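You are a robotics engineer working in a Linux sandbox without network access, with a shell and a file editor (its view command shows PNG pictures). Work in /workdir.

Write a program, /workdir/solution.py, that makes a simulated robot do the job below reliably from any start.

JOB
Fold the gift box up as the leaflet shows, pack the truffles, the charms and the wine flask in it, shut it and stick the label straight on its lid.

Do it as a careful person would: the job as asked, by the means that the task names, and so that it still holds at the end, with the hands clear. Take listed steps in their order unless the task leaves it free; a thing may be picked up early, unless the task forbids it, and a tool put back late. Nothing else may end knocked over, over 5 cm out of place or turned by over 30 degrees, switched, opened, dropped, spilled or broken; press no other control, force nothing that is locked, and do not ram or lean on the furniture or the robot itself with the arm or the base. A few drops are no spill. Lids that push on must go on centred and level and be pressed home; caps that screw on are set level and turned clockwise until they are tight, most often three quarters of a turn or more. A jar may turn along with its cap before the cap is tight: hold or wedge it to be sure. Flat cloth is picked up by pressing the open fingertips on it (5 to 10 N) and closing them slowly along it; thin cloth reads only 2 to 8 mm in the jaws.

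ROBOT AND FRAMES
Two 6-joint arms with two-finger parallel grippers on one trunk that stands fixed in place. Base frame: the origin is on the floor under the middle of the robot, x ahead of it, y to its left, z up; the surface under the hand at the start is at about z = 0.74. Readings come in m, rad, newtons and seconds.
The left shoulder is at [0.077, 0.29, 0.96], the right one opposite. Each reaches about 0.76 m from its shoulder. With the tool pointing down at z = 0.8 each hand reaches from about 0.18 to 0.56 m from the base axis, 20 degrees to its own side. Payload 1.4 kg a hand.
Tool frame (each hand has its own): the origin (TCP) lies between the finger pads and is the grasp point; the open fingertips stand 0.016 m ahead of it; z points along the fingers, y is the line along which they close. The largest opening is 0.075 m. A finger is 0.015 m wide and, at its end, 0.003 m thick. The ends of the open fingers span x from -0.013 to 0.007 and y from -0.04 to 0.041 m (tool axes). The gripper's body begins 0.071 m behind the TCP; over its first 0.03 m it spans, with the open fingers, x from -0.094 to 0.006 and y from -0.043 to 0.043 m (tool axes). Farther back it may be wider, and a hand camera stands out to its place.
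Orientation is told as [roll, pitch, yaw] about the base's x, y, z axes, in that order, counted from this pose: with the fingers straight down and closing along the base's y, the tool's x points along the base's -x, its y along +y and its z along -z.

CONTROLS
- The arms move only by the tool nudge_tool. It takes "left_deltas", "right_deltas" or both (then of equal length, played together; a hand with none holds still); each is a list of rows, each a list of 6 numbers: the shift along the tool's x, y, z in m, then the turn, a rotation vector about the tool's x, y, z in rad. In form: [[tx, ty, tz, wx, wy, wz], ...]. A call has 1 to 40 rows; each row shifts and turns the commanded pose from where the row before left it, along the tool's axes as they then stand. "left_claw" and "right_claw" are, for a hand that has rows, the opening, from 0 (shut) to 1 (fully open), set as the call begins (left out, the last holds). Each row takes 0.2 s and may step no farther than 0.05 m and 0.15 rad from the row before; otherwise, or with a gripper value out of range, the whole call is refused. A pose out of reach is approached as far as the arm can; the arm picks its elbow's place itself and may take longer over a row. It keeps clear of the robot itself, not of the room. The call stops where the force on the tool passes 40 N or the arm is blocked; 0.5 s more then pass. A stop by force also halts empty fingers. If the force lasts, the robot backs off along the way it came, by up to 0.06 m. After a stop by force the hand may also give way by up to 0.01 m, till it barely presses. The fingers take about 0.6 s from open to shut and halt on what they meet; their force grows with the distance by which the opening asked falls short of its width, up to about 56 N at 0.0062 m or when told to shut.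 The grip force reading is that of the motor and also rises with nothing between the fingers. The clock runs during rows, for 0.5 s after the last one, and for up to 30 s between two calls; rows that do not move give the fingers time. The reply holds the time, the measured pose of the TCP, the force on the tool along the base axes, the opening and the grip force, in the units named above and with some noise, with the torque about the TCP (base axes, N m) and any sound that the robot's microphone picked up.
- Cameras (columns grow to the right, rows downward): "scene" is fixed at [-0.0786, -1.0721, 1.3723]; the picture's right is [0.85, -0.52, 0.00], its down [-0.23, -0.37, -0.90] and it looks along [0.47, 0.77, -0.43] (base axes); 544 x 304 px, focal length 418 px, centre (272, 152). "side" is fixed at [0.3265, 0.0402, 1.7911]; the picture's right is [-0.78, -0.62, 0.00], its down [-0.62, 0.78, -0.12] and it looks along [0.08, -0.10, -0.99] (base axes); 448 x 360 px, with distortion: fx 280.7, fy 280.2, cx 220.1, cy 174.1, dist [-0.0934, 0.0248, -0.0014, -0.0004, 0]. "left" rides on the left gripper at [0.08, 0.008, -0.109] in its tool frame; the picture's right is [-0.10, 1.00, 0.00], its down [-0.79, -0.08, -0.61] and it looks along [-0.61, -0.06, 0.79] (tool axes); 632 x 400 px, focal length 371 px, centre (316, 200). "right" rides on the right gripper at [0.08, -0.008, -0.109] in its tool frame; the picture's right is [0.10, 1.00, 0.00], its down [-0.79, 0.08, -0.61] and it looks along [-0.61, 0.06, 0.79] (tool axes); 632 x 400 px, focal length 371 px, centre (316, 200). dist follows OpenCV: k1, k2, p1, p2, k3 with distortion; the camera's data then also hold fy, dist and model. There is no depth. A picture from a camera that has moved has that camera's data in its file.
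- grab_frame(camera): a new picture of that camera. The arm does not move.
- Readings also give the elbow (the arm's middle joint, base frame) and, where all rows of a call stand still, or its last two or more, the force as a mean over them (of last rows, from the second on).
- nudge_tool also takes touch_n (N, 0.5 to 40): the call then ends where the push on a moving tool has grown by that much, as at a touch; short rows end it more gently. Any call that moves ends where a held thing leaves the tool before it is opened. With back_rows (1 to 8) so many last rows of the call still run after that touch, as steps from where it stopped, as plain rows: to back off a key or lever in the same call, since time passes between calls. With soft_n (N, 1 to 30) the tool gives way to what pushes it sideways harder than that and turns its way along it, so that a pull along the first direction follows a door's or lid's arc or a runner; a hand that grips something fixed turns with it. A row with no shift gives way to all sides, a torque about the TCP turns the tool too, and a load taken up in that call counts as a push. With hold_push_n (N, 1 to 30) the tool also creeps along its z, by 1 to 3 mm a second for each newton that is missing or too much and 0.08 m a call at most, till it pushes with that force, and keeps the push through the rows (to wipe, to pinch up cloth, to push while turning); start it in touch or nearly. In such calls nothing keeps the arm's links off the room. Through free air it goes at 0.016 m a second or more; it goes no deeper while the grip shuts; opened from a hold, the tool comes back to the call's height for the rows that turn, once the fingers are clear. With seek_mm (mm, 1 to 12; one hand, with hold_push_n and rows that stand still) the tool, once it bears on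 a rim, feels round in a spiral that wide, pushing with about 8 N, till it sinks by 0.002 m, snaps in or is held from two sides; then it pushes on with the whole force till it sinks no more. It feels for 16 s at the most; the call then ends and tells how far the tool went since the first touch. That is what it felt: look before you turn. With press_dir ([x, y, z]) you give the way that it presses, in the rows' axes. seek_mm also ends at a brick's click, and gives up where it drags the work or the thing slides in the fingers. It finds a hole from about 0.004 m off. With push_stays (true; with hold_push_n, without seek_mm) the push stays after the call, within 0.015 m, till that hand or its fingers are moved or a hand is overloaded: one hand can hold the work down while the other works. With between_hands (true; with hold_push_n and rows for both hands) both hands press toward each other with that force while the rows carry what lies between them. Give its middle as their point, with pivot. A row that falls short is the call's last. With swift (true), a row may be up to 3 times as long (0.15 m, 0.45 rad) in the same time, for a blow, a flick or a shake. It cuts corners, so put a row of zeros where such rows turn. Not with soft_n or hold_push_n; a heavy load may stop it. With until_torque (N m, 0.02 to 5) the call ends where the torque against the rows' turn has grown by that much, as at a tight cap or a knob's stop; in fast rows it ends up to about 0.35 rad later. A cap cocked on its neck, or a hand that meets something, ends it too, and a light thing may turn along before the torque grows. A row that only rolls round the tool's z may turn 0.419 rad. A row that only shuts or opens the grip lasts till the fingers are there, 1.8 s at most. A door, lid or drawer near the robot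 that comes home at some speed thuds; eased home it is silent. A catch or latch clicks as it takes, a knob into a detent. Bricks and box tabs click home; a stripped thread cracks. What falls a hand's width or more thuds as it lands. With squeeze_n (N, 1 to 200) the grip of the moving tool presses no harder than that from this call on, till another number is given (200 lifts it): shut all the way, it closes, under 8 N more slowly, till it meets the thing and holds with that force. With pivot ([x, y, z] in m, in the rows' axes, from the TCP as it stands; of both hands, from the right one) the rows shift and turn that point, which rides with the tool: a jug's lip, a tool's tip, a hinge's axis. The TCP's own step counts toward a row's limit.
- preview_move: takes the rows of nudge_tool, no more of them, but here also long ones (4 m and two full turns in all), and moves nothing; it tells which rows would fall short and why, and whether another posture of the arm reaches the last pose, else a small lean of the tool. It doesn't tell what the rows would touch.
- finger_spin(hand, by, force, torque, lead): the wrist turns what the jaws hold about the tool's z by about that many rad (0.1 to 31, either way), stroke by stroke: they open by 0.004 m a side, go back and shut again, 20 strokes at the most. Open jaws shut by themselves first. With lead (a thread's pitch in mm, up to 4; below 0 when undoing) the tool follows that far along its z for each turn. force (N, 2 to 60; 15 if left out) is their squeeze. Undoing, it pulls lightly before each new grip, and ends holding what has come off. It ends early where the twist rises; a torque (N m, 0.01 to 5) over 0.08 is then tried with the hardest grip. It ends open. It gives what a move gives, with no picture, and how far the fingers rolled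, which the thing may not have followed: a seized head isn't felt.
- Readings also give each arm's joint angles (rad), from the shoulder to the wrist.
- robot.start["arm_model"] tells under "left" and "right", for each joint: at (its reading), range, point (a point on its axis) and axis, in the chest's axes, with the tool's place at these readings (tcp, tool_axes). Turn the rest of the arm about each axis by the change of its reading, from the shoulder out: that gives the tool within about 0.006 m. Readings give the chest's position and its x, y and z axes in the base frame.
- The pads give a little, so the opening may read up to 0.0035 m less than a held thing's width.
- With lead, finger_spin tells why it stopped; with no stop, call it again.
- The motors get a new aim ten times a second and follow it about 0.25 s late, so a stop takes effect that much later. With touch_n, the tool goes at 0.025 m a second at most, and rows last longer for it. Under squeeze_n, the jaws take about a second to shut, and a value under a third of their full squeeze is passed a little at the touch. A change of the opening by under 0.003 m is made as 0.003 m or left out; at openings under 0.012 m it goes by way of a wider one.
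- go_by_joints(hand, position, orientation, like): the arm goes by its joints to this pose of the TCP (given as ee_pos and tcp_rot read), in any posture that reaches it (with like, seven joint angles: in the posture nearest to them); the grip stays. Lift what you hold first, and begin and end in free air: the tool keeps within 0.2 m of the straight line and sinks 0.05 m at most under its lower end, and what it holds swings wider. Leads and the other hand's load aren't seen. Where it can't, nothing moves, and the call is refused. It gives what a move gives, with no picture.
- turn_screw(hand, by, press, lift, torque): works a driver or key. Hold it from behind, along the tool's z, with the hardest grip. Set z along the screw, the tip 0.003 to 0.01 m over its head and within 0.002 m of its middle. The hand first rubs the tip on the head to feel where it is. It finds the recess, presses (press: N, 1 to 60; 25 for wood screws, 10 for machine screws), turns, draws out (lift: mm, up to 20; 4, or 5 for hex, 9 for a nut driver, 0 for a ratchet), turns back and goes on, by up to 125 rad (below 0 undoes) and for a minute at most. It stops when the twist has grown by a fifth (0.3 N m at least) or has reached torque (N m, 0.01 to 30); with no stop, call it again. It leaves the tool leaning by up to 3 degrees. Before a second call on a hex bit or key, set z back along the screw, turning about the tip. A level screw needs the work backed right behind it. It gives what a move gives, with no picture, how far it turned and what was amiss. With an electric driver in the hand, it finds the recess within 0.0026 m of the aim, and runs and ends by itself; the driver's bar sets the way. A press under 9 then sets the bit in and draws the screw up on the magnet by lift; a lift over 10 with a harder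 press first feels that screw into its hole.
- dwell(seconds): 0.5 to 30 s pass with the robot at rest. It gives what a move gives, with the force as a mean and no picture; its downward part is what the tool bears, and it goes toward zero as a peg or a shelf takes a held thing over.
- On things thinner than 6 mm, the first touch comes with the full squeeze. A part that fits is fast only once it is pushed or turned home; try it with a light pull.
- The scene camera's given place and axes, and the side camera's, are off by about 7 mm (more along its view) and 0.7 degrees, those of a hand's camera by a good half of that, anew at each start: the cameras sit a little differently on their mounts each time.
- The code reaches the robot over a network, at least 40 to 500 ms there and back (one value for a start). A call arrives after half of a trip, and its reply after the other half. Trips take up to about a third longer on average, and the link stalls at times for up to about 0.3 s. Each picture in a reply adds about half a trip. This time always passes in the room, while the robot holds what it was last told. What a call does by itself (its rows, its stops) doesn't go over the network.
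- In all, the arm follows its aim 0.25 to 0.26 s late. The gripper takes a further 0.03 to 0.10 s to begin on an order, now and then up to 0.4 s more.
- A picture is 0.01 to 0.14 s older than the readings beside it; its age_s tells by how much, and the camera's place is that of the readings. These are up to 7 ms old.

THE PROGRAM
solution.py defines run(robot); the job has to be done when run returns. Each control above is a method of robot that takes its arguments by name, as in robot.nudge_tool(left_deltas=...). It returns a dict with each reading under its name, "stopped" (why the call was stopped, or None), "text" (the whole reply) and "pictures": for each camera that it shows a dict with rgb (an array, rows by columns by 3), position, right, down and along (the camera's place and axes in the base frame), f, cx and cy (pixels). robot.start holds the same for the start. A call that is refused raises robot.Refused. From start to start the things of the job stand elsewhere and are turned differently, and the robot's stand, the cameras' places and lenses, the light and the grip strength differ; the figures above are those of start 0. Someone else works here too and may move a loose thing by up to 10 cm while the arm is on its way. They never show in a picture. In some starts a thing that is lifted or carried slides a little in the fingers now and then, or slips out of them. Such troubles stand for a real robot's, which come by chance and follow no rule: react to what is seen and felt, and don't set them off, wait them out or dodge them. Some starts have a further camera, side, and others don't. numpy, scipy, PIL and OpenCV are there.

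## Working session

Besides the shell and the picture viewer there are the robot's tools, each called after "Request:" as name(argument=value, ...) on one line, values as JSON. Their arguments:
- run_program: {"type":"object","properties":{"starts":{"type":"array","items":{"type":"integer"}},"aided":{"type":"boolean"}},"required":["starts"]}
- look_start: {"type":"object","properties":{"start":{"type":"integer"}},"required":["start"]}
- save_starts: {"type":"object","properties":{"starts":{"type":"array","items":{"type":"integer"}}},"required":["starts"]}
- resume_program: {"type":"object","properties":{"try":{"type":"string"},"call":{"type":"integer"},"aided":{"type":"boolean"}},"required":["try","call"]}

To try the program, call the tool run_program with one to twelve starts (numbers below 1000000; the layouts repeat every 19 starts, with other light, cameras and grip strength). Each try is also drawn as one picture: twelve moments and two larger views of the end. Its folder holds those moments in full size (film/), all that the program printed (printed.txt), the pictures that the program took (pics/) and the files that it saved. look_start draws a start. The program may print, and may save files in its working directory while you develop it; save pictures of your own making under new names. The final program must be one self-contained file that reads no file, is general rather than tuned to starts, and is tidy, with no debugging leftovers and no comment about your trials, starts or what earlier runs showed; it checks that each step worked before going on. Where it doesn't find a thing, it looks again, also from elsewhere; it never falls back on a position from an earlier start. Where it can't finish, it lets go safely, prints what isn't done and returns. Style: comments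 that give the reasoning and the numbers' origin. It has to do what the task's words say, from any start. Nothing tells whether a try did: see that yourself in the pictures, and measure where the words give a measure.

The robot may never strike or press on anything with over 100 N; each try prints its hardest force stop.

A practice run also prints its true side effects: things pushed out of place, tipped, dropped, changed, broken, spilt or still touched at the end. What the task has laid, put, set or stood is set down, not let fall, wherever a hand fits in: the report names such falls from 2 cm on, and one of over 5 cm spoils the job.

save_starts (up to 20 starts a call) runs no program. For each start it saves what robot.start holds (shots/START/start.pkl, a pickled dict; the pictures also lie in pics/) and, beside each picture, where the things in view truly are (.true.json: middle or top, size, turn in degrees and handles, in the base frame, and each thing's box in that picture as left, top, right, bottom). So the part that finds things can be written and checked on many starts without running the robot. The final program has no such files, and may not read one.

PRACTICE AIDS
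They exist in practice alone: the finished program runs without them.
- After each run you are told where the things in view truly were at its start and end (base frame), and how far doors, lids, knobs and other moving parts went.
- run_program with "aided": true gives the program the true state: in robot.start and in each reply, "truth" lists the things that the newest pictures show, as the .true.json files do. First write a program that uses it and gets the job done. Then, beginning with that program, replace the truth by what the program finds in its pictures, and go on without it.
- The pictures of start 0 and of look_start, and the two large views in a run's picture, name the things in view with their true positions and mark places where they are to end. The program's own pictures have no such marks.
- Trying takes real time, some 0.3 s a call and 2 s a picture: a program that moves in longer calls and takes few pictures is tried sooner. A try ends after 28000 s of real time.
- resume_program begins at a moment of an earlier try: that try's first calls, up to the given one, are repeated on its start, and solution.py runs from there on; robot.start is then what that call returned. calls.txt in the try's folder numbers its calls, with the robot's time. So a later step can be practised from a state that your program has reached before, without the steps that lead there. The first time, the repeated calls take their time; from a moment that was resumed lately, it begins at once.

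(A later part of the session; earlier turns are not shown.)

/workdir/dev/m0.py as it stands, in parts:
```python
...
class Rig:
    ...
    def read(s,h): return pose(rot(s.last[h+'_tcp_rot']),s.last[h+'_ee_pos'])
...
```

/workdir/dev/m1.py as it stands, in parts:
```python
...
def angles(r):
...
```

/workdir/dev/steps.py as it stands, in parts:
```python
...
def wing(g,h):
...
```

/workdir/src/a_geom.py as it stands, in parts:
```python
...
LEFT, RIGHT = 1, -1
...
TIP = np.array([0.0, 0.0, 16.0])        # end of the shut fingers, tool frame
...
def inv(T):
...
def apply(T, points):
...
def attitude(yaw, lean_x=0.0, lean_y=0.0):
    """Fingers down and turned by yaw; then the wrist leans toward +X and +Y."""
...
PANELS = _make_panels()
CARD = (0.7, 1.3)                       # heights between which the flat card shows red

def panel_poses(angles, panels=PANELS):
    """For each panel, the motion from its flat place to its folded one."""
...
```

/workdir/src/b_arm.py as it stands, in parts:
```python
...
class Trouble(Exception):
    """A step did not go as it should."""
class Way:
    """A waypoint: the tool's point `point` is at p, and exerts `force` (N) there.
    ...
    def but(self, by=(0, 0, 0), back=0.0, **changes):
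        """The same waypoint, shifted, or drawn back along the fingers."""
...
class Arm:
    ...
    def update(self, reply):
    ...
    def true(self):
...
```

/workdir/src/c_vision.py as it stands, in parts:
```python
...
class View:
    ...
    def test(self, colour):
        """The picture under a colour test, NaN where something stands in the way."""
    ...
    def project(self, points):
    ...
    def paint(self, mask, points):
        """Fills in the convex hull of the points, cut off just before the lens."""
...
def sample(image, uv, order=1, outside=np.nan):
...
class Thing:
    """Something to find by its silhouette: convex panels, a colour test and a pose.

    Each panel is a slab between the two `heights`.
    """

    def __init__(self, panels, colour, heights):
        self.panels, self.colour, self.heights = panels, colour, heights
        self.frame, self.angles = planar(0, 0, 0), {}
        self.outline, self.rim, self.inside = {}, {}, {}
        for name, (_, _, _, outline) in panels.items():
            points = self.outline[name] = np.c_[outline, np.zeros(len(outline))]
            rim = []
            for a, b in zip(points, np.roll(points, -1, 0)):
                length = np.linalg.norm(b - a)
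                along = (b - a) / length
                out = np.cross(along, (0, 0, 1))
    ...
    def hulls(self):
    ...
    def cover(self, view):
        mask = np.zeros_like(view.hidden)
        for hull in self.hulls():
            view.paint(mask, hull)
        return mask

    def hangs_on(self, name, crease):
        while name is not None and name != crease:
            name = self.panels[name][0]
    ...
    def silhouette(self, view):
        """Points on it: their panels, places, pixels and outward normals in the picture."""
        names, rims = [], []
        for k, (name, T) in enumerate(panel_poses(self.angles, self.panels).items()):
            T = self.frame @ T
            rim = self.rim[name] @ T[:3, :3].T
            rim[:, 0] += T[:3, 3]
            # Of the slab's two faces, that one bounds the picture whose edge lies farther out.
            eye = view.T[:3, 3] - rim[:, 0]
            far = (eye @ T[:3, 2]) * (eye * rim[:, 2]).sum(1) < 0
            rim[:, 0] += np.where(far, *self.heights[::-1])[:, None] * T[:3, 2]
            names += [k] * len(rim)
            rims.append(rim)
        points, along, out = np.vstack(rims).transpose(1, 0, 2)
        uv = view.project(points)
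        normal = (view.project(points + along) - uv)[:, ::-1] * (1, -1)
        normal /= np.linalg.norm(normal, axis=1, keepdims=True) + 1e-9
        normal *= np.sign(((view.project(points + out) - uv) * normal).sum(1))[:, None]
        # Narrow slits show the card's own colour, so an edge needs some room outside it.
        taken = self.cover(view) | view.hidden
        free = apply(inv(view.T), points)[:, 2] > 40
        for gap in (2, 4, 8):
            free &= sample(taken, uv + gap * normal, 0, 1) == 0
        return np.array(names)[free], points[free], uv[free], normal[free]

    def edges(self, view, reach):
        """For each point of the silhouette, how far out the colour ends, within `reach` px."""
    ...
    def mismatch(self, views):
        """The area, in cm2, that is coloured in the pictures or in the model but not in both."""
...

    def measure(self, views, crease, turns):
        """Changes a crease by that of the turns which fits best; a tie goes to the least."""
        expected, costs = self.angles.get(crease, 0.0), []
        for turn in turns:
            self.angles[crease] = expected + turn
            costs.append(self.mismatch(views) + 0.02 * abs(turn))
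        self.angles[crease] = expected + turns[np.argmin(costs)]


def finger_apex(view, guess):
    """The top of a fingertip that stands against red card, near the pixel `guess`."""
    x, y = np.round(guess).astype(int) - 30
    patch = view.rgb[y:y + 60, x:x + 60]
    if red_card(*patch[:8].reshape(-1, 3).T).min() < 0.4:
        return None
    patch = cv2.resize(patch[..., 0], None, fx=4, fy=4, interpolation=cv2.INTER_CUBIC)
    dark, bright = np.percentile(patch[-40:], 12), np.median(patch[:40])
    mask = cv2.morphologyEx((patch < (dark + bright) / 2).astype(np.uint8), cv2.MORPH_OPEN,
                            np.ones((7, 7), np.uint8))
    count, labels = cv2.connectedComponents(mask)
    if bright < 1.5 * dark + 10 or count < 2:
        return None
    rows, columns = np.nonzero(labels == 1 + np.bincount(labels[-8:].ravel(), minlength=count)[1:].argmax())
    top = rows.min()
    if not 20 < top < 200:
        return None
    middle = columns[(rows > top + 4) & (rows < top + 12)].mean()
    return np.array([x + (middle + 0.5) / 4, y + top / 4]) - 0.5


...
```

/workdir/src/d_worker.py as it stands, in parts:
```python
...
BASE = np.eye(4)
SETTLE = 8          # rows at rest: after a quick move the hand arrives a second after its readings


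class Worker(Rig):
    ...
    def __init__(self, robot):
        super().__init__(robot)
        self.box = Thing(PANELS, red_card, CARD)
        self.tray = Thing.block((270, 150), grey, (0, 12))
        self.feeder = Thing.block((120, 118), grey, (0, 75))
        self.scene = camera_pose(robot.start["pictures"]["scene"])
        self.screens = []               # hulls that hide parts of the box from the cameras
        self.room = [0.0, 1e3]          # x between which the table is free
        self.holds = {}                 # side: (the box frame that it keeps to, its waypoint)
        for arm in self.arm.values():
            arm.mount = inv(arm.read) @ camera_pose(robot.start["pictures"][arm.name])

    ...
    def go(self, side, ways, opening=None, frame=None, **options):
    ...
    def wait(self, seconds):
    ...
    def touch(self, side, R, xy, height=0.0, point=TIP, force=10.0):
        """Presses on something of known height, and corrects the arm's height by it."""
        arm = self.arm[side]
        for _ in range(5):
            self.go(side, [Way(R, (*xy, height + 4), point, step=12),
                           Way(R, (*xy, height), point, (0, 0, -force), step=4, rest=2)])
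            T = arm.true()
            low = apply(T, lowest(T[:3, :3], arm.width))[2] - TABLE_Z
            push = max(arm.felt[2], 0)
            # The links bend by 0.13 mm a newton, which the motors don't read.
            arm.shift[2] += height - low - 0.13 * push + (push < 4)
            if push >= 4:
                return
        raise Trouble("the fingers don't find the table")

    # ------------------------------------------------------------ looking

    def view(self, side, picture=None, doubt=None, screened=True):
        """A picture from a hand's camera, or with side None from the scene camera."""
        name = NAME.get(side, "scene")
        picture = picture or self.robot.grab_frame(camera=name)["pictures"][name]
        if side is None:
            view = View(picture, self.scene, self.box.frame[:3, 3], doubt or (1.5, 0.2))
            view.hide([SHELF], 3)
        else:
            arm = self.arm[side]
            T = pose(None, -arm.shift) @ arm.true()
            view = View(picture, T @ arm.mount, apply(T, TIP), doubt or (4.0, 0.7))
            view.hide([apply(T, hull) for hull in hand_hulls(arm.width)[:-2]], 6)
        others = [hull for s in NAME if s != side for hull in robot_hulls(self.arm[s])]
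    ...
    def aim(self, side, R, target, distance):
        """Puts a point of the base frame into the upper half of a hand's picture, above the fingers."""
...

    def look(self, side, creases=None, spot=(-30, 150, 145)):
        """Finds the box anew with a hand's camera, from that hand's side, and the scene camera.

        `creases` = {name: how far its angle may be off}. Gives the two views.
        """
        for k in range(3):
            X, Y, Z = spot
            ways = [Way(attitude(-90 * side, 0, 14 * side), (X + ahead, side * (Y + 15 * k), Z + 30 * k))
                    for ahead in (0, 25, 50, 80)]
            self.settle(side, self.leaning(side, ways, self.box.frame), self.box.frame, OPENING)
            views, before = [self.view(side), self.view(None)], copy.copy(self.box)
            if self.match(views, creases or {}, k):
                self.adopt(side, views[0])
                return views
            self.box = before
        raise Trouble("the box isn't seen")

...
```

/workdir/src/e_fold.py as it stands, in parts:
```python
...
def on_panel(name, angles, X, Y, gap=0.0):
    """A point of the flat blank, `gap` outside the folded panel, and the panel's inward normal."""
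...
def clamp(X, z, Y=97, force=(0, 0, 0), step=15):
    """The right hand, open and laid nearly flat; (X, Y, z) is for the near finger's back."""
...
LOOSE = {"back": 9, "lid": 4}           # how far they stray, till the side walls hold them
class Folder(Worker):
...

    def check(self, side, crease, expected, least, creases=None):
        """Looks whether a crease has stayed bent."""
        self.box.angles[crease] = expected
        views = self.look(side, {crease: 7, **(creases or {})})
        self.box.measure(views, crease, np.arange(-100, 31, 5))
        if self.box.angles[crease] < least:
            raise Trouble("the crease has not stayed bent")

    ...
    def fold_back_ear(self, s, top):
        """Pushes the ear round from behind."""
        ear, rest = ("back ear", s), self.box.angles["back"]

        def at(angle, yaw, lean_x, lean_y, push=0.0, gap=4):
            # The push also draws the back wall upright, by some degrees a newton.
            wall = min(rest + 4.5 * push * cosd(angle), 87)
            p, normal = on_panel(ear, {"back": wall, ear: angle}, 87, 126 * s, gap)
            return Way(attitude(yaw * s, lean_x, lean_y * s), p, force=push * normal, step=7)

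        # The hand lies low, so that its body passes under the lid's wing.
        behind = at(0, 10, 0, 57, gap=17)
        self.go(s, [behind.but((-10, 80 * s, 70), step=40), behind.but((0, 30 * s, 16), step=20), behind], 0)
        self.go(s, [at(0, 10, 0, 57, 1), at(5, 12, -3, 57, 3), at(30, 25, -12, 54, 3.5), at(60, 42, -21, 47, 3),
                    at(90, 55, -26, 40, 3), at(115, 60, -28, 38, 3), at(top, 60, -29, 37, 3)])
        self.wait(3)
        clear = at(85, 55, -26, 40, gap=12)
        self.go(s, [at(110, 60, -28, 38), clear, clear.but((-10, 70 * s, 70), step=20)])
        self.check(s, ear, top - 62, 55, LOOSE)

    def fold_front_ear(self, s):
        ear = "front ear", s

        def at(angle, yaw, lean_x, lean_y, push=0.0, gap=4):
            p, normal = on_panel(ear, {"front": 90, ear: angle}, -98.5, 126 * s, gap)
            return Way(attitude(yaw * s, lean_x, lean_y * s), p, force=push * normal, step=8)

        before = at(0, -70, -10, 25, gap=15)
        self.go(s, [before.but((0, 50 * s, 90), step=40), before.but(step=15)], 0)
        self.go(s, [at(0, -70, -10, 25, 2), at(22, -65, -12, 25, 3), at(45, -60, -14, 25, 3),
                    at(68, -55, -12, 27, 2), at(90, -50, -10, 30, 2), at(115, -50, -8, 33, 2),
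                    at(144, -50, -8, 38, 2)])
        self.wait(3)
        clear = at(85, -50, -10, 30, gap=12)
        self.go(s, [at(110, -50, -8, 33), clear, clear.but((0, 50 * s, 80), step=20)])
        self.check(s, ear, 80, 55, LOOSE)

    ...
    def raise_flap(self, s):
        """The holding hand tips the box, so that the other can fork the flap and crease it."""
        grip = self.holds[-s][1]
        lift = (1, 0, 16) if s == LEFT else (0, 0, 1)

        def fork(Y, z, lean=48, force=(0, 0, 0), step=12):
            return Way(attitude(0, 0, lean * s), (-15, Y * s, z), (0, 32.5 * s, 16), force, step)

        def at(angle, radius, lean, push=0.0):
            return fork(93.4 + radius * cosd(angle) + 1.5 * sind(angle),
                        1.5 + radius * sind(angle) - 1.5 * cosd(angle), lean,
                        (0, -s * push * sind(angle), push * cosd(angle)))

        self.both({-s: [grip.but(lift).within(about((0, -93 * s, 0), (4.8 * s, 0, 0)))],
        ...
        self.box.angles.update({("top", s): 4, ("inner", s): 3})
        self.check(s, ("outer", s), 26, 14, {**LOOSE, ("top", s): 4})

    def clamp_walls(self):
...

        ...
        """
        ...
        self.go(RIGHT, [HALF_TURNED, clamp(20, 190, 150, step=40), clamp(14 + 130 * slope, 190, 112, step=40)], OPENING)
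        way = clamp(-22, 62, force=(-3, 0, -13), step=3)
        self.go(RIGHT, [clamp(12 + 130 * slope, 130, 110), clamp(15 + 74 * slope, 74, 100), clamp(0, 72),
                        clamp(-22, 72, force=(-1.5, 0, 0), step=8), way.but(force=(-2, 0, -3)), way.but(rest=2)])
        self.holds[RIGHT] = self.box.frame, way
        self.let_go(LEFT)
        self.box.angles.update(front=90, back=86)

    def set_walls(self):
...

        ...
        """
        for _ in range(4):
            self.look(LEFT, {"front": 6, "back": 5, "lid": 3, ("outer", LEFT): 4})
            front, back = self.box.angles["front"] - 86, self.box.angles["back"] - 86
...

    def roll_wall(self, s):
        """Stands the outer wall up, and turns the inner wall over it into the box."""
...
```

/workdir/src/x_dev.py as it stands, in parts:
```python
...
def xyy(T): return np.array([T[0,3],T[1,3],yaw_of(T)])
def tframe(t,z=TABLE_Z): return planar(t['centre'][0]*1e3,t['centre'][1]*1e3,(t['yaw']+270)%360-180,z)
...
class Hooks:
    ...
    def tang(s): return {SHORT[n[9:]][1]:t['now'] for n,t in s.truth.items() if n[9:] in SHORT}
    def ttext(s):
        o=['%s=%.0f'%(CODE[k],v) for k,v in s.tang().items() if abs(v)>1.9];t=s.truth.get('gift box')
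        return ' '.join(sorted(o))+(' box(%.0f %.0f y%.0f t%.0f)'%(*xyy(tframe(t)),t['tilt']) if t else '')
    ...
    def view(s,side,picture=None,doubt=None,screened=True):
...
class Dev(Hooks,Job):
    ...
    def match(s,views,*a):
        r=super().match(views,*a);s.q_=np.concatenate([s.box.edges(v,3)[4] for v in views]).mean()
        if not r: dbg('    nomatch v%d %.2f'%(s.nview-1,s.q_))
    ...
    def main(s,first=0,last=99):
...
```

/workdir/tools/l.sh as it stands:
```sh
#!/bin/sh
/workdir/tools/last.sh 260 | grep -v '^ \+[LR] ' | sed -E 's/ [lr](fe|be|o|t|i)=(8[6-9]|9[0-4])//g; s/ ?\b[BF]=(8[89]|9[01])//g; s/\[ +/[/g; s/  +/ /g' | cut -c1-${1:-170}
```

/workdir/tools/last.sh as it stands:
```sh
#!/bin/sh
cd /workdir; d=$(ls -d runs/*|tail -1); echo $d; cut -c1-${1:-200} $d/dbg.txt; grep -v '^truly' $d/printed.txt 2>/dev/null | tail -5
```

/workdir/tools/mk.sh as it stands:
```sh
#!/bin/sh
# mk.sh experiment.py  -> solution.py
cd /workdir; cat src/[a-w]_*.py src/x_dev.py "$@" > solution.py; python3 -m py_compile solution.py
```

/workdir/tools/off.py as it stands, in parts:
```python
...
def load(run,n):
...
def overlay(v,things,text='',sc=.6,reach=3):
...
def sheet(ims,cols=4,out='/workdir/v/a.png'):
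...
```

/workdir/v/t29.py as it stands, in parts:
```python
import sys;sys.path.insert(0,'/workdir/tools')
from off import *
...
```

View /workdir/v/a.png

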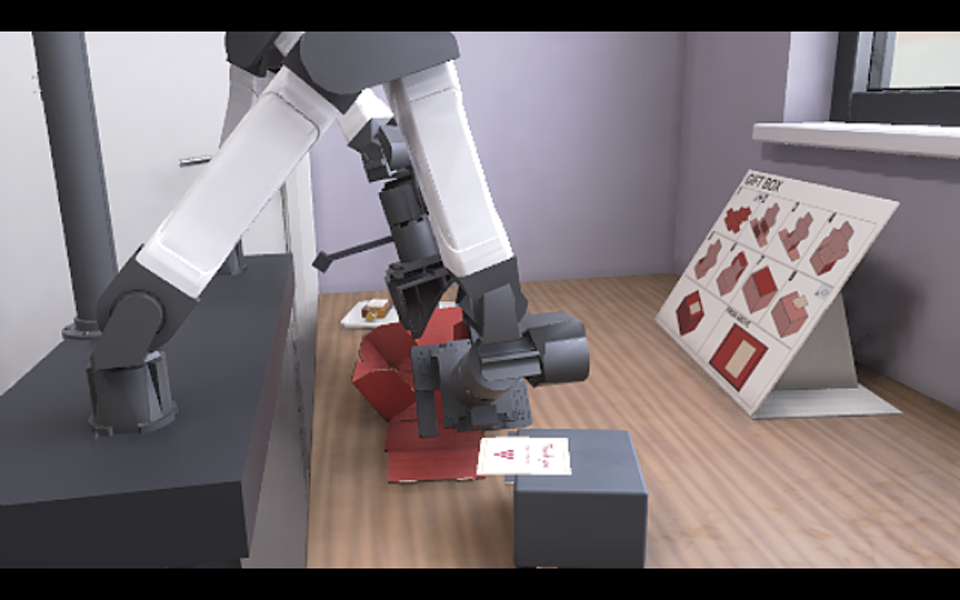

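```bash
cd /workdir; python3 - <<'E'
p='src/c_vision.py';s=open(p).read()
old=s[s.index("    def measure(self, views, crease, turns):"):s.index("def finger_apex")]
new='''    def cut_edge(self, view, name):
        """The length, in cm, over which a panel's brown cut edge shows as a line across the colour."""
        T = self.frame @ panel_poses(self.angles, self.panels)[name]
        points, along, _ = self.rim[name].transpose(1, 0, 2)
        points = points + (0, 0, np.mean(self.heights))
        uv = view.project(apply(T, points))
        normal = (view.project(apply(T, points + along)) - uv)[:, ::-1] * (1, -1)
        normal /= np.linalg.norm(normal, axis=1, keepdims=True) + 1e-9
        profile = sample(view.test(self.colour), uv[:, None] + np.arange(-10, 11)[:, None] * normal[:, None])
        dip = np.nan_to_num(np.minimum(profile[:, :-12], profile[:, 12:]) - profile[:, 6:-6])
        return 0.4 * np.clip(2 * dip.max(1), 0, 1).sum()

    def measure(self, views, crease, turns):
        """Changes a crease by that of the turns which fits best; a tie goes to the least.

        Red card before red card has no silhouette, but its cut edge shows to the first view.
        """
        expected, costs = self.angles.get(crease, 0.0), []
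        for turn in turns:
            self.angles[crease] = expected + turn
            costs.append(self.mismatch(views) - self.cut_edge(views[0], crease) + 0.01 * abs(turn))
        self.angles[crease] = expected + turns[np.argmin(costs)]


'''
s=s.replace(old,new);open(p,'w').write(s)
E
cat > v/t30.py <<'E'
import sys;sys.path.insert(0,'/workdir/tools')
from off import *
for run,n,cr in(('083',32,('back ear',1)),('083',34,('front ear',1)),('083',42,('front ear',-1)),('083',34,('back ear',1))):
    g=load(run,n);h=load(run,n+1);V=[g.view(g.side,g.pic),h.view(h.side,h.pic)]
    g.match(V,{cr:7,**LOOSE},0);e=g.box.angles[cr];o=[]
    for a in range(0,111,10):
        g.box.angles[cr]=a;o.append('%.1f/%.1f'%(g.box.mismatch(V),g.box.cut_edge(V[0],cr)))
    g.box.angles[cr]=e;g.box.measure(V,cr,np.arange(-100,31,5));print(n,cr,'est %.0f true %.0f'%(g.box.angles[cr],g.tang()[cr]),*o)
for n in(44,46,48,50):
    g=load('083',n);h=load('083',n+1);T=g.tang()
    for k in(('outer',1),('top',1),('inner',1),('back ear',1)): g.box.angles[k]=T[k]
    g.box.angles.update(front=90,back=86)
    V=[g.view(g.side,g.pic),h.view(h.side,h.pic)];g.match(V,{"front": 6, "back": 5, "lid": 3, ("outer", LEFT): 4},0)
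    print(n,xyy(g.box.frame)-xyy(tframe(g.truth['gift box'])),*['%s %.1f/%.1f +-%.1f'%(k,g.box.angles[k],T[k],g.box.covariance[3+i,3+i]**.5) for i,k in enumerate(('front','back','lid'))])
sheet([overlay(V[0],[g.box],'',1),overlay(V[1],[g.box],'',1.3)],2)
E
python3 v/t30.py
```

```text
32 ('back ear', 1) est 31 true 28 145.4/1.4 130.7/1.5 118.3/1.9 109.3/8.2 108.1/1.5 108.4/1.4 108.3/1.5 108.1/1.5 108.0/1.8 107.9/3.3 107.9/1.9 108.1/1.1
34 ('front ear', 1) est 80 true 78 119.7/0.1 112.2/0.1 111.9/0.1 111.9/0.2 111.9/0.6 111.9/0.9 111.9/1.8 111.9/3.7 111.9/6.3 111.9/4.2 111.9/2.6 111.9/1.9
42 ('front ear', -1) est 85 true 82 131.1/0.2 122.6/0.1 122.0/0.2 122.0/0.2 122.0/0.3 122.0/0.7 122.0/1.0 122.0/1.9 122.0/5.3 122.0/5.5 122.0/3.0 122.0/1.7
34 ('back ear', 1) est 31 true 28 145.8/0.4 131.0/0.6 118.1/1.9 107.9/5.9 110.6/0.6 111.4/0.7 111.9/1.0 111.9/0.8 111.8/2.6 111.3/2.6 110.8/1.2 110.8/0.3
44 [-2.7 -0.8  0.1] front 95.1/92.2 +-0.8 back 89.9/91.2 +-0.9 lid 0.6/-0.5 +-1.3
46 [-2.8 -1.1  0.0] front 95.1/92.2 +-0.8 back 89.4/91.1 +-0.9 lid 1.5/-0.5 +-1.2
48 [-2.8 -4.7  0.1] front 96.0/92.2 +-0.8 back 88.0/91.0 +-0.9 lid -0.5/-0.5 +-1.1
50 [-2.7 -5.3  0.1] front 96.3/92.2 +-0.8 back 88.3/91.1 +-0.9 lid -0.4/-0.5 +-1.1
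```

View /workdir/v/a.png

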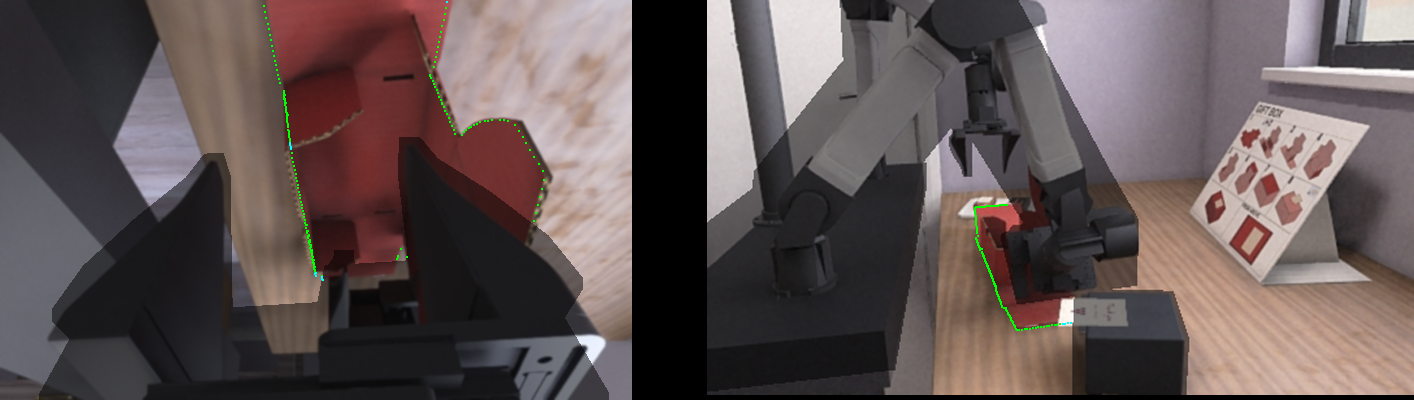

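```bash
cd /workdir; python3 - <<'E'
p='src/c_vision.py';s=open(p).read()
s=s.replace('''    Each panel is a slab between the two `heights`.
    """

    def __init__(self, panels, colour, heights):
        self.panels, self.colour, self.heights = panels, colour, heights
''','''    Each panel is a slab between the two `heights`. Unless it is `solid`, only its faces
    have the colour.
    """

    def __init__(self, panels, colour, heights, solid=True):
        self.panels, self.colour, self.heights, self.solid = panels, colour, heights, solid
''')
s=s.replace('''        for hull in self.hulls():
            view.paint(mask, hull)
        return mask
''','''        for hull in self.hulls():
            under, over = np.split(hull, 2)
            facing = (view.T[:3, 3] - under[0]) @ (over[0] - under[0]) > 0
            view.paint(mask, hull if self.solid else over if facing else under)
        return mask
''')
s=s.replace('''            far = (eye @ T[:3, 2]) * (eye * rim[:, 2]).sum(1) < 0
            rim[:, 0] += np.where(far, *self.heights[::-1])[:, None] * T[:3, 2]
''','''            upper = (eye @ T[:3, 2] > 0) ^ (self.solid & ((eye * rim[:, 2]).sum(1) > 0))
            rim[:, 0] += np.where(upper, *self.heights[::-1])[:, None] * T[:3, 2]
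''')
open(p,'w').write(s)
E
cat > v/t31.py <<'E'
import sys;sys.path.insert(0,'/workdir/tools')
from off import *
for H in((.7,1.3),(0,2),(-.5,2.5),(0,3)):
  print(H)
  for n in(30,34,40,42,44,50):
    g=load('083',n);h=load('083',n+1);T=g.tang();g.box.solid=False;g.box.heights=H;g.tray.solid=g.feeder.solid=True
    g.box.angles.update({k:v for k,v in T.items() if k!='lid'})
    V=[g.view(g.side,g.pic),h.view(h.side,h.pic)];g.match(V,{"front": 6, "back": 5, "lid": 3, ("outer", LEFT): 4},0)
    E=np.concatenate([e[3][e[4]] for e in[g.box.edges(V[0],3)]])
    print(' ',n,xyy(g.box.frame)-xyy(tframe(g.truth['gift box'])),*['%s %.1f'%(k[0],g.box.angles[k]-T[k]) for i,k in enumerate(('front','back'))],'rms %.2f mean %.2f'%(E.std(),E.mean()),V[0].pivot-apply(g.arm[g.side].true(),TIP)+g.arm[g.side].shift)
E
python3 v/t31.py
```

```text
(0.7, 1.3)
  30 [-2.2  0.2 -0.7] f 2.1 b 1.7 rms 0.78 mean -0.11 [ 0.5  1.5 -2.0]
  34 [-0.8  0.2 -0.2] f 1.6 b 2.5 rms 1.36 mean 0.00 [-0.0  2.2 -2.4]
  40 [-3.2 -0.7 -0.1] f 0.9 b 1.2 rms 0.83 mean -0.20 [-0.7 -0.0  1.5]
  42 [-3.3 -1.5  0.2] f 2.1 b 1.5 rms 1.51 mean 0.26 [1.5 0.9 0.3]
  44 [-2.6 -2.4  0.1] f 2.4 b -1.0 rms 1.24 mean 0.11 [ 0.6  2.5 -1.5]
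  50 [-2.7 -6.8 -0.0] f 3.5 b -2.6 rms 1.79 mean 0.23 [1.5 4.4 1.2]
(0, 2)
  30 [-2.1 -0.3 -0.7] f 1.6 b 1.4 rms 0.80 mean -0.14 [ 0.6  0.7 -2.2]
  34 [-0.7 -0.5 -0.3] f 0.7 b 2.1 rms 1.15 mean -0.11 [-0.5  2.0 -2.3]
  40 [-3.0 -1.5 -0.2] f 0.4 b 1.1 rms 0.78 mean -0.24 [-0.6 -0.1  1.0]
  42 [-3.0 -2.2  0.1] f 1.1 b 1.4 rms 1.10 mean 0.04 [0.9 0.3 0.8]
  44 [-2.4 -3.8  0.1] f 1.6 b -1.1 rms 0.84 mean -0.01 [0.4 2.8 0.2]
  50 [-2.4 -5.6 -0.1] f 1.7 b -1.7 rms 1.02 mean 0.03 [ 0.6  2.4 -2.1]
(-0.5, 2.5)
  30 [-2.0 -0.7 -0.7] f 1.2 b 1.1 rms 0.80 mean -0.17 [ 0.7  0.2 -2.4]
  34 [-0.6 -1.1 -0.3] f 0.2 b 1.8 rms 1.06 mean -0.24 [-0.7  1.6 -2.3]
  40 [-2.8 -1.9 -0.2] f 0.1 b 0.9 rms 0.81 mean -0.25 [-0.5 -0.1  0.7]
  42 [-2.8 -2.6  0.1] f 0.5 b 1.3 rms 0.86 mean -0.10 [0.8 0.0 0.8]
  44 [-2.3 -4.6  0.0] f 1.1 b -1.2 rms 0.67 mean -0.11 [0.4 2.9 1.0]
  50 [-2.3 -6.4 -0.1] f 1.0 b -2.0 rms 0.75 mean -0.09 [ 0.6  2.5 -1.3]
(0, 3)
  30 [-2.1 -1.1 -0.7] f 0.8 b 0.8 rms 0.82 mean -0.18 [ 0.8 -0.4 -2.6]
  34 [-1.1 -1.6 -0.2] f -0.2 b 1.1 rms 1.05 mean -0.25 [-1.1  1.2 -2.1]
  40 [-3.0 -2.6 -0.2] f -0.2 b 0.6 rms 0.82 mean -0.28 [-0.6 -0.6  0.5]
  42 [-3.0 -3.4  0.1] f 0.2 b 1.0 rms 0.82 mean -0.13 [ 0.7 -0.4  0.7]
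  44 [-2.4 -4.9  0.0] f 0.6 b -1.6 rms 0.69 mean -0.12 [0.2 2.5 0.8]
  50 [-2.5 -6.9 -0.1] f 0.5 b -2.5 rms 0.81 mean -0.09 [ 0.4  2.2 -1.1]
```

```bash
cd /workdir; python3 - <<'E'
import re
def sub(p,a,b):
    s=open(p).read();assert a in s,(p,a);open(p,'w').write(s.replace(a,b))
sub('src/a_geom.py','CARD = (0.7, 1.3)                       # heights between which the flat card shows red','CARD = (-0.2, 2.8)                      # heights of the flat card\'s two red faces')
sub('src/d_worker.py','Thing(PANELS, red_card, CARD)','Thing(PANELS, red_card, CARD, solid=False)')
sub('src/d_worker.py','''            X, Y, Z = spot
            ways = [Way(attitude(-90 * side, 0, 14 * side), (X + ahead, side * (Y + 15 * k), Z + 30 * k))
''','''            X, Y, Z = spot
            lean = max(0, 14 - (Y - 150) / 4)       # near the box the other arm needs room
            ways = [Way(attitude(-90 * side, 0, lean * side), (X + ahead, side * (Y + 15 * k), Z + 30 * k))
''')
sub('src/d_worker.py','def look(self, side, creases=None, spot=(-30, 150, 145)):','def look(self, side, creases=None, spot=NEAR):')
sub('src/d_worker.py','''a second after its readings
''','''a second after its readings
NEAR, FAR = (-30, 150, 145), (-40, 205, 165)    # places to look from; FAR takes in a whole side flap
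''')
sub('src/e_fold.py','''    def check(self, side, crease, expected, least, creases=None):
        """Looks whether a crease has stayed bent."""
        self.box.angles[crease] = expected
        views = self.look(side, {crease: 7, **(creases or {})})''','''    def check(self, side, crease, expected, least, creases=None, spot=NEAR):
        """Looks whether a crease has stayed bent."""
        self.box.angles[crease] = expected
        views = self.look(side, {crease: 7, **(creases or {})}, spot)''')
sub('src/e_fold.py','''        self.check(s, ("outer", s), 26, 14, {**LOOSE, ("top", s): 4})''','''        self.check(s, ("outer", s), 26, 14, {**LOOSE, ("top", s): 7}, FAR)''')
s=open('src/e_fold.py').read()
old=s[s.index("        def at(angle, yaw, lean_x, lean_y, push=0.0, gap=4):\n            # The push also"):s.index("        self.check(s, ear, top - 62, 55, LOOSE)")]
sub('src/e_fold.py',old,'''        def at(wall, angle, yaw, lean_x, lean_y, push=0.0, gap=4):
            p, normal = on_panel(ear, {"back": min(wall, 87 if rest > 80 else 90), ear: angle}, 83, 128 * s, gap)
            return Way(attitude(yaw * s, lean_x, lean_y * s), p, force=push * normal, step=7)

        # The hand lies low, so that its body passes under the lid's wing.
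        behind = at(rest, 0, 10, 0, 55, gap=17)
        self.go(s, [behind.but((-10, 80 * s, 70), step=40), behind.but((0, 30 * s, 16), step=20), behind], 0)
        # The push draws the back wall up as well. The finger keeps wide, as if it were upright.
        self.go(s, [at(rest + 10, 0, 10, 0, 56, 1), at(90, 0, 12, -3, 57, 2), at(90, 30, 25, -12, 54, 3),
                    at(90, 60, 42, -21, 47, 2), at(90, 90, 55, -26, 40, 2), at(88, 115, 60, -28, 38, 2),
                    at(84, top, 60, -29, 37, 2)])
        self.wait(3)
        clear = at(90, 85, 55, -26, 40, gap=12)
        self.go(s, [at(88, 110, 60, -28, 38), clear, clear.but((-10, 70 * s, 70), step=20)])
''')
s=open('src/e_fold.py').read()
old=s[s.index("        for _ in range(4):\n            self.look(LEFT, {\"front\": 6"):s.index("    def roll_wall")]
sub('src/e_fold.py',old,'''        for _ in range(5):
            self.look(LEFT, {"front": 6, "back": 5, "lid": 3, ("outer", LEFT): 4})
            front, back = self.box.angles["front"] - 85.5, self.box.angles["back"] - 85.5
            if max(abs(front), abs(back)) < 3:
                return
            # A degree is 1.1 mm at the far finger, and 0.5 mm at the near one.
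            self.nudge_hold(RIGHT, (1.1 * back, 0, 0.5 * front))
        raise Trouble("the front and back walls can't be held upright")

    def nudge_hold(self, side, by):
        """Shifts a holding hand by the readings, since under load it lags far behind its aim."""
        frame, way = self.holds[side]

        def place():
            return apply(inv(frame) @ self.arm[side].true(), way.point)

        goal = place() + by
        for _ in range(12):
            miss = (goal - place()) * (np.array(by) != 0)
            if np.abs(miss).max() < 0.8:
                break
            way = way.but(np.clip(1.2 * miss, -4, 4), rest=1)
            self.go(side, [way])
        self.holds[side] = frame, way

''')
sub('src/e_fold.py','''way = clamp(-22, 62, force=(-3, 0, -13), step=3)''','''way = clamp(-20, 62, force=(-2, 0, -8), step=3)''')
sub('src/e_fold.py','''clamp(-22, 72, force=(-1.5, 0, 0), step=8)''','''clamp(-20, 72, force=(-1.5, 0, 0), step=8)''')
E
cat > dev/j1.py <<'E'

def run(robot):
    g=robot.g=Dev(robot);g.watch=('clamp_walls','set_walls','roll_wall','lock_wall');g.main()
E
tools/mk.sh dev/j1.py; (time python3 tools/fake.py 7) 2>&1 | tail -12 | cut -c1-200
```

```text
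  File "<string>", line 1886, in f
  File "<string>", line 1203, in lift_front
  File "<string>", line 1905, in look
  File "<string>", line 894, in look
  File "<string>", line 1928, in match
  File "<string>", line 586, in edges
  File "<string>", line 567, in silhouette
AttributeError: 'V0' object has no attribute 'T'

real	0m0.785s
user	0m0.925s
sys	0m0.048s
```

```bash
cd /workdir; cat tools/fake.py; cat tools/fakeall.sh
```

```text
"""kinematic stand-in for the robot: python3 tools/fake.py layout... ; runs solution.py's run()"""
import sys,os,pickle,json,glob,gc
sys.path.insert(0,'/workdir/tools');import chk
D_='/tmp/fake'+os.environ.get('FD','');os.makedirs(D_,exist_ok=True);os.chdir(D_);exec(open('/workdir/solution.py').read())
HP=[chk.handpts(10*i+5)[::5] for i in range(8)]
XL=open('/workdir/solution.py').read().split('import pickle,sys')[0].count('\n')
class Fake:
    class Refused(Exception): pass
    def __init__(s,k):
        s.start=d=pickle.load(open(f'/workdir/shots/{k}/start.pkl','rb'));s._n=1;s.t=0;s.k=k
        s.T={t['name']:t for f in glob.glob(f'/workdir/shots/{k}/pics/*.true.json') for t in json.load(open(f))['things']};s.T.update({n:t for n,t in json.load(open('/workdir/v/layouts.json'))[str(k)].items() if n not in s.T});d['truth']=list(s.T.values())
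        s.arm={h:Arm(h,d) for h in NAME};s.cmd={h:a.read for h,a in s.arm.items()};s.q={h:a.q for h,a in s.arm.items()};s.w={h:75. for h in NAME}
        s.X={h:inv(a.read)@camera_pose(d['pictures'][a.name]) for h,a in s.arm.items()};s.box=Thing(PANELS,red_card,CARD);s.box.frame=tframe(s.T['gift box']);s.make();s.row=lambda:None;s.off={h:np.random.RandomState(k+50+h*20).randn(6)*.028 for h in NAME}
    def make(s):
        s.things=[];s.text='';s.g=None;s.bad={};s.places=[]
        def add(t,f,c): t.frame=f;s.things.append((t,c))
        add(Thing.block((270,150),grey,(0,12)),tframe(s.T['truffles']),(150,150,150))
        L=tframe(s.T['label'],815);add(Thing.block((120,118),grey,(0,75)),L@inv(LABEL_ON_FEEDER),(130,130,130));add(Thing.block((80,70),white,(0,.2)),L,(240,240,240))
        for (n,t),c in zip(make_goods().items(),((50,30,25),(30,140,150),(200,160,40))): add(t,tframe(s.T[n])@pose(turn_z(-90*(n=='wine flask'))),c)
    def audit(s):
        s.na=getattr(s,'na',0)+1
        if s.na%2: return
        g=s.g;C={h:chk.ctl(h,s.cmd[h]) for h in NAME};o=[]
        d=chk.ctld(C[1],C[-1])
        if d<0: o.append(('arms',d))
        for h in NAME:
            if s.miss[h]>1: o.append(('reach'+'LR'[h<0],-s.miss[h]))
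            H=apply(s.cmd[h],hand_points(round(s.w[h])));d=min(clearance(H,b) for b in BODY)+(7 if g.__dict__.get('stage')=='lift_front' else -2)
            if d<0: o.append(('shelf'+'LR'[h<0],d))
            E=s.arm[h].chain.forward(s.q[h]+s.off[h])[0];H=apply(E,HP[int(s.w[h]//10)]);H[:,2]+=max(0,740-H[:,2].min())
            for (t,_),n in zip(s.things[:2],('tray','feeder')):
                L=apply(inv(t.frame),H);d=99 if getattr(g,'stage','')=='x' else np.max(np.c_[np.abs(L[:,:2])-t.outline['body'].max(0)[:2],L[:,2]-t.heights[1]],axis=1).min()-2
                if d<0 and (n,getattr(g,'stage','')) not in(('tray','pack_item'),('feeder','peel_label')): o.append((n+'LR'[h<0],d))
        for n,d in o:
            k=(getattr(g,'stage',''),n)
            if d<s.bad.get(k,(0,))[0]:
                f=sys._getframe();ls=[]
                while f:
                    if f.f_code.co_filename=='<string>' and f.f_code.co_name not in('f','call','_send','play','both','go','attempt','main','run') and f.f_lineno<XL: ls.append('%s:%d'%(f.f_code.co_name[:8],f.f_lineno))
                    f=f.f_back
                s.bad[k]=(d,'/'.join(ls[:1+(ls[0][:4] in('look','touc','hold','carr','take','aim:','park','let_'))]))
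    def reply(s):
        s._n+=1;r=dict(stopped=None,text=s.text,time_s=s.t,truth=s.start['truth'])
        for h,n in NAME.items():
            T=s.arm[h].chain.forward(s.q[h])[0];r.update({n+'_tcp_rot':Rotation.from_matrix(T[:3,:3]@FINGERS_DOWN.T).as_euler('xyz'),n+'_ee_pos':T[:3,3]/1e3,n+'_joint angles':np.insert(s.q[h],2,0),n+'_width':s.w[h]/1e3,n+'_force':[0,0,8]})
        return r
    def nudge_tool(s,**k):
        H=[h for h in NAME if NAME[h]+'_deltas' in k];n=len(k[NAME[H[0]]+'_deltas']);assert 0<n<=40;json.dumps(k)
        for h in NAME:
            if NAME[h]+'_claw' in k: assert h in H;s.w[h]=75*k[NAME[h]+'_claw']
        s.text='heard: click' if k.get('squeeze_n')==18 else ''
        if k.get('squeeze_n')==30: s.w[1]=48
        s.miss={h:0 for h in NAME}
        for i in range(n):
            for h in H:
                r=np.array(k[NAME[h]+'_deltas'][i]);assert np.linalg.norm(r[:3])<=.05 and np.linalg.norm(r[3:])<=.15,r
                s.cmd[h]=s.cmd[h]@pose(expm(r[3:]),r[:3]*1e3);s.q[h],s.miss[h]=s.arm[h].chain.inverse(s.cmd[h],s.q[h])
            s.audit()
        s.t+=.2*n+.7;return s.reply()
    def dwell(s,seconds): s.t+=seconds;return s.reply()
    def preview_move(s,**k): return dict(text='ok')
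    def grab_frame(s,camera):
        s._n+=1;p=dict(s.start['pictures'][camera]);T=camera_pose(p);hs=[]
        if camera!='scene':
            h=1 if camera=='left' else -1;E=s.arm[h].chain.forward(s.q[h]+s.off[h])[0];T=E@s.X[h];hs=[apply(E,u) for u in hand_hulls(s.w[h])[:-2]]
            p.update(right=T[:3,0],down=T[:3,1],along=T[:3,2],position=T[:3,3]/1e3)
        v=View(p,T,(0,0,0),None);v.hide(hs,0);im=np.empty(v.rgb.shape,'u1');im[:]=(190,150,120);
        for t,c in s.things[:1]+s.things[3:]: im[t.cover(v)>0]=c
        if s.g.screens: s.box=copy.copy(s.g.box)
        im[s.box.cover(v)>0]=(225,90,85)
        for t,c in s.things[1:3]: im[t.cover(v)>0]=c
        im[v.hidden>0]=40;p['rgb']=im
        return dict(pictures={camera:p},text='',stopped=None)
if not os.environ.get('VIS'):
    class V0: pass
    def cal(g):
        r=g.robot;g.box.frame=r.box.frame
        for h,a in g.arm.items(): a.offsets=r.off[h].copy();a.rebase(a.told)
        g.park(1,-1)
    def surv(g): r=g.robot;g.tray.frame,g.feeder.frame=r.things[0][0].frame,r.things[1][0].frame;g.screens=g.feeder.hulls();x=np.vstack(g.box.hulls())[:,0];g.room=[min(x.min(),np.vstack(g.tray.hulls()+g.screens)[:,0].min()),max(x.max()+20,665)]
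    tch=Worker.touch
    def touch(g,s,*a,**k): tch(g,s,*a,**k);g.arm[s].shift[:]=0
    Worker.touch=touch
    def view(g,side,*a,**k):
        v=V0();v.hide=lambda *a:0;v.pivot=apply(g.arm[side or 1].true(),TIP);G[0]=g;return v
    G=[0];Worker.calibrate=cal;Worker.survey=surv;Hooks.view=view
    def srch(t,*a,**k):
        g=G[0];r=g.robot
        for (u,_),w in zip(r.things,[g.tray,g.feeder,g.label,*g.goods.values()]):
            if w is t and not(t is g.label and g.stage=='x'): t.frame=u.frame.copy()
        return 1
    Thing.search=srch;Thing.fit=lambda *a,**k:1;Thing.measure=lambda *a:0
    fp=Worker.find_place
    def fp2(g,*a): f=fp(g,*a);g.robot.places.append('%d,%d,%d'%tuple(xyy(f).round()));return f
    Worker.find_place=fp2
if __name__=='__main__':
    Hooks.keep=False
    for k in sys.argv[1:]: r=Fake(int(k));run(r);print(k,'t=%.0f'%r.t,*r.places,getattr(r.g,'lab',''),'\n    ',' '.join('%s%d@%s'%(a[1],*b) for a,b in r.bad.items() if b[0]<=-1),flush=True)
#!/bin/sh
cd /workdir; export OMP_NUM_THREADS=1 OPENBLAS_NUM_THREADS=1
(python3 tools/fake.py 0 1 2 3 4 5 6 7 8 > /tmp/f1.txt 2>&1 &  FD=2 python3 tools/fake.py 9 10 11 12 13 14 15 16 17 18 > /tmp/f2.txt 2>&1; wait); cat /tmp/f1.txt /tmp/f2.txt | cut -c1-260
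```

```bash
cd /workdir; cat > tools/ed.py <<'E'
def sub(p,a,b):
    p='/workdir/'+p;s=open(p).read();assert s.count(a)==1,(p,s.count(a),a);open(p,'w').write(s.replace(a,b))
def between(p,a,b,new):
    p='/workdir/'+p;s=open(p).read();i=s.index(a);j=s.index(b,i);open(p,'w').write(s[:i]+new+s[j:])
E
PYTHONPATH=tools python3 - <<'E'
from ed import *
sub('src/e_fold.py','self.box.angles.update(front=90, back=86)','self.box.angles.update(front=88, back=86)')
sub('src/x_dev.py',"r=super().match(views,*a);s.q_=np.concatenate([s.box.edges(v,3)[4] for v in views]).mean()","r=super().match(views,*a);s.q_=np.concatenate([s.box.edges(v,3)[4] for v in views]).mean() if hasattr(views[0],'T') else 1")
sub('tools/fake.py',"s.box=Thing(PANELS,red_card,CARD)","s.box=Thing(PANELS,red_card,CARD,False)")
E
tools/mk.sh dev/j1.py; (time python3 tools/fake.py 7) 2>&1 | tail -6 | cut -c1-200
```

```text
7 t=631 311,-19,0 332,-18,-1 345,-1,3 331,73,1 358,0,27 342,7,10 ([0.0, 0.0], 52, 0, 1) 
     reachR-14@withdraw:818

real	0m39.313s
user	0m39.367s
sys	0m0.080s
```

Request:
run_program(starts=[7], aided=true)

```text
start 7: the program crashed; ended at 109 s after 57 calls; force stops 0; side effects: gift box front is still touched; picture: runs/084_start7/film.png
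truly, at the start (base frame, m): gift box middle [0.383, 0.024, 0.741], turned -70.0 degrees; truffles middle [0.388, 0.352, 0.753], turned 74.0 degrees; gift box inside top [0.387, 0.026, 0.743], turned -70.0 degrees; charms middle [0.47, 0.328, 0.753], turned 74.0 degrees; wine flask middle [0.307, 0.376, 0.755], turned 164.0 degrees; label middle [0.395, -0.358, 0.815], turned -105.0 degrees; gift box left inner wall middle [0.313, 0.218, 0.741], turned to 0.0 degrees (shut 90.0, open 0.0); gift box left wall top middle [0.326, 0.182, 0.741], turned to 0.0 degrees (shut 90.0, open 0.0); gift box left outer wall middle [0.339, 0.146, 0.741], turned to -0.0 degrees (shut 90.0, open 0.0); gift box front wall middle [0.297, -0.007, 0.741], turned to 0.0 degrees (shut 90.0, open 0.0); gift box right front ear middle [0.338, -0.115, 0.741], turned to -0.0 degrees (shut 90.0, open 0.0); gift box left back ear middle [0.429, 0.164, 0.741], turned to 0.0 degrees (shut 90.0, open 0.0); gift box left front ear middle [0.259, 0.101, 0.741], turned to -0.0 degrees (shut 90.0, open 0.0); gift tray middle [0.388, 0.352, 0.746], turned 74.0 degrees; gift box right outer wall middle [0.428, -0.097, 0.741], turned to -0.0 degrees (shut 90.0, open 0.0); gift box left lid wing middle [0.517, 0.189, 0.741], turned to 0.0 degrees (shut 90.0, open 0.0)
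truly, at the end (base frame, m): gift box middle [0.384, 0.024, 0.742], turned -70.0 degrees; truffles middle [0.388, 0.352, 0.753], turned 74.0 degrees; gift box inside top [0.388, 0.026, 0.743], turned -70.0 degrees; charms middle [0.47, 0.328, 0.753], turned 74.0 degrees; wine flask middle [0.307, 0.376, 0.755], turned 164.0 degrees; label middle [0.395, -0.358, 0.815], turned -105.0 degrees; gift box right front ear middle [0.36, -0.107, 0.774], turned to 0.0 degrees (shut 90.0, open 0.0); gift box front wall middle [0.32, 0.001, 0.775], turned to 71.0 degrees (shut 90.0, open 0.0); gift box right outer wall middle [0.429, -0.097, 0.742], turned to 0.0 degrees (shut 90.0, open 0.0); gift box right wall top middle [0.442, -0.133, 0.742], turned to -0.0 degrees (shut 90.0, open 0.0); gift box left front ear middle [0.281, 0.109, 0.774], turned to 0.0 degrees (shut 90.0, open 0.0); gift box right inner wall middle [0.455, -0.169, 0.742], turned to -0.0 degrees (shut 90.0, open 0.0); gift box left wall top middle [0.326, 0.182, 0.742], turned to -0.0 degrees (shut 90.0, open 0.0); gift box left outer wall middle [0.34, 0.145, 0.742], turned to 0.0 degrees (shut 90.0, open 0.0); gift box left inner wall middle [0.313, 0.218, 0.742], turned to -0.0 degrees (shut 90.0, open 0.0); gift box right back ear middle [0.509, -0.052, 0.742], turned to 0.0 degrees (shut 90.0, open 0.0)
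truly, parts that move: gift box left inner wall turns from 90 (shut) to 0 (open) degrees: 0 at the start, 0 to 0 on the way, -0 at the end; gift box left wall top turns from 90 (shut) to 0 (open) degrees: 0 at the start, 0 to 0 on the way, -0 at the end; gift box left outer wall turns from 90 (shut) to 0 (open) degrees: -0 at the start, -0 to -0 on the way, 0 at the end; gift box front wall turns from 90 (shut) to 0 (open) degrees: 0 at the start, 0 to 71.3 on the way, 71 at the end; gift box right front ear turns from 90 (shut) to 0 (open) degrees: -0 at the start, -0 to -0 on the way, 0 at the end; gift box left back ear turns from 90 (shut) to 0 (open) degrees: 0 at the start, 0 to 0 on the way, 0 at the end; gift box left front ear turns from 90 (shut) to 0 (open) degrees: -0 at the start, -0 to -0 on the way, 0 at the end; gift box right outer wall turns from 90 (shut) to 0 (open) degrees: -0 at the start, -0 to -0 on the way, 0 at the end
Traceback (most recent call last):
  File "solution.py", line 1949, in run
    g=robot.g=Dev(robot);g.watch=('clamp_walls','set_walls','roll_wall','lock_wall');g.main()
                                                                                     ~~~~~~^^
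  File "solution.py", line 1941, in main
    try: step()
         ~~~~^^
  File "solution.py", line 1463, in raise_walls
    self.carry(s, (310, -20, 0), work, 0)
    ~~~~~~~~~~^^^^^^^^^^^^^^^^^^^^^^^^^^^
  File "solution.py", line 1886, in f
    try: r=getattr(super(Dev,s),name)(*a,**k)
           ~~~~~~~~~~~~~~~~~~~~~~~~~~^^^^^^^^
  File "solution.py", line 1142, in carry
    place, (frame, way) = self.find_place(preferred, work), self.holds[side]
                          ~~~~~~~~~~~~~~~^^^^^^^^^^^^^^^^^
  File "solution.py", line 1032, in find_place
    ways, swept = self.rehearse(work)
                  ~~~~~~~~~~~~~^^^^^^
  File "solution.py", line 1027, in rehearse
    work(stand_in)
    ~~~~^^^^^^^^^^
  File "solution.py", line 1460, in work
    job.attempt("raising the back wall", job.flip)
    ~~~~~~~~~~~^^^^^^^^^^^^^^^^^^^^^^^^^^^^^^^^^^^
  File "solution.py", line 1097, in attempt
    return step(*arguments)
  File "solution.py", line 1883, in f
    if 'both' in s.__dict__: return getattr(super(Dev,s),name)(*a,**k)
                                    ~~~~~~~~~~~~~~~~~~~~~~~~~~^^^^^^^^
  File "solution.py", line 1283, in flip
    self.check(LEFT, "back", 62, 45, LOOSE)
    ~~~~~~~~~~^^^^^^^^^^^^^^^^^^^^^^^^^^^^^
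  File "solution.py", line 1111, in check
    self.box.measure(views, crease, np.arange(-100, 31, 5))
    ~~~~~~~~~~~~~~~~^^^^^^^^^^^^^^^^^^^^^^^^^^^^^^^^^^^^^^^
  File "solution.py", line 717, in measure
    costs.append(self.mismatch(views) - self.cut_edge(views[0], crease) + 0.01 * abs(turn))
                                                      ~~~~~^^^
IndexError: list index out of range
```

```bash
cd /workdir; tools/l.sh 170
```

```text
runs/084_start7
57 cal t box e(-2.7 -1.4 y-0.0) [-1.0 0.6 -0.5 1.3 -2.3 0.3] [0.1 0.0 0.1 0.8 0.5 0.3]
72 survey tray e(-7.4 1.2 y-0.2) eeder e(-9.2 -3.5 y0.2)
SAVED s1 call 35 t=72
 look R v22 q0.97 e(-2.6 -1.9 y0.0) sh [-0.5 -0.1 1.1]
77 c39 make_room R | box(383 24 y20 t0)
 look L v24 q0.92 e(-2.6 -1.6 y0.2) sh [0.0 -0.9 -0.3]
108 c35 lift_front | F=71 box(384 24 y20 t0)
 ~~~~~~~~~~~~~~~~^^^^^^^^^^^^^^^^^^^^^^^^^^^^^^^^^^^^^^^
 File "solution.py", line 717, in measure
 costs.append(self.mismatch(views) - self.cut_edge(views[0], crease) + 0.01 * abs(turn))
 ~~~~~^^^
IndexError: list index out of range
```

```bash
cd /workdir; PYTHONPATH=tools python3 - <<'E'
from ed import *
sub('src/c_vision.py','''            costs.append(self.mismatch(views) - self.cut_edge(views[0], crease) + 0.01 * abs(turn))''','''            lines = sum(self.cut_edge(view, crease) for view in views[:1])
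            costs.append(self.mismatch(views) - lines + 0.01 * abs(turn))''')
E
cat > dev/j3.py <<'E'

def run(robot):
    g=robot.g=Dev(robot,'084_start7/s1',35);g.watch=('fold_back_ear','clamp_walls','set_walls','roll_wall','lock_wall')
    g.main(1)
E
tools/mk.sh dev/j3.py
```

```text
(no output)
```

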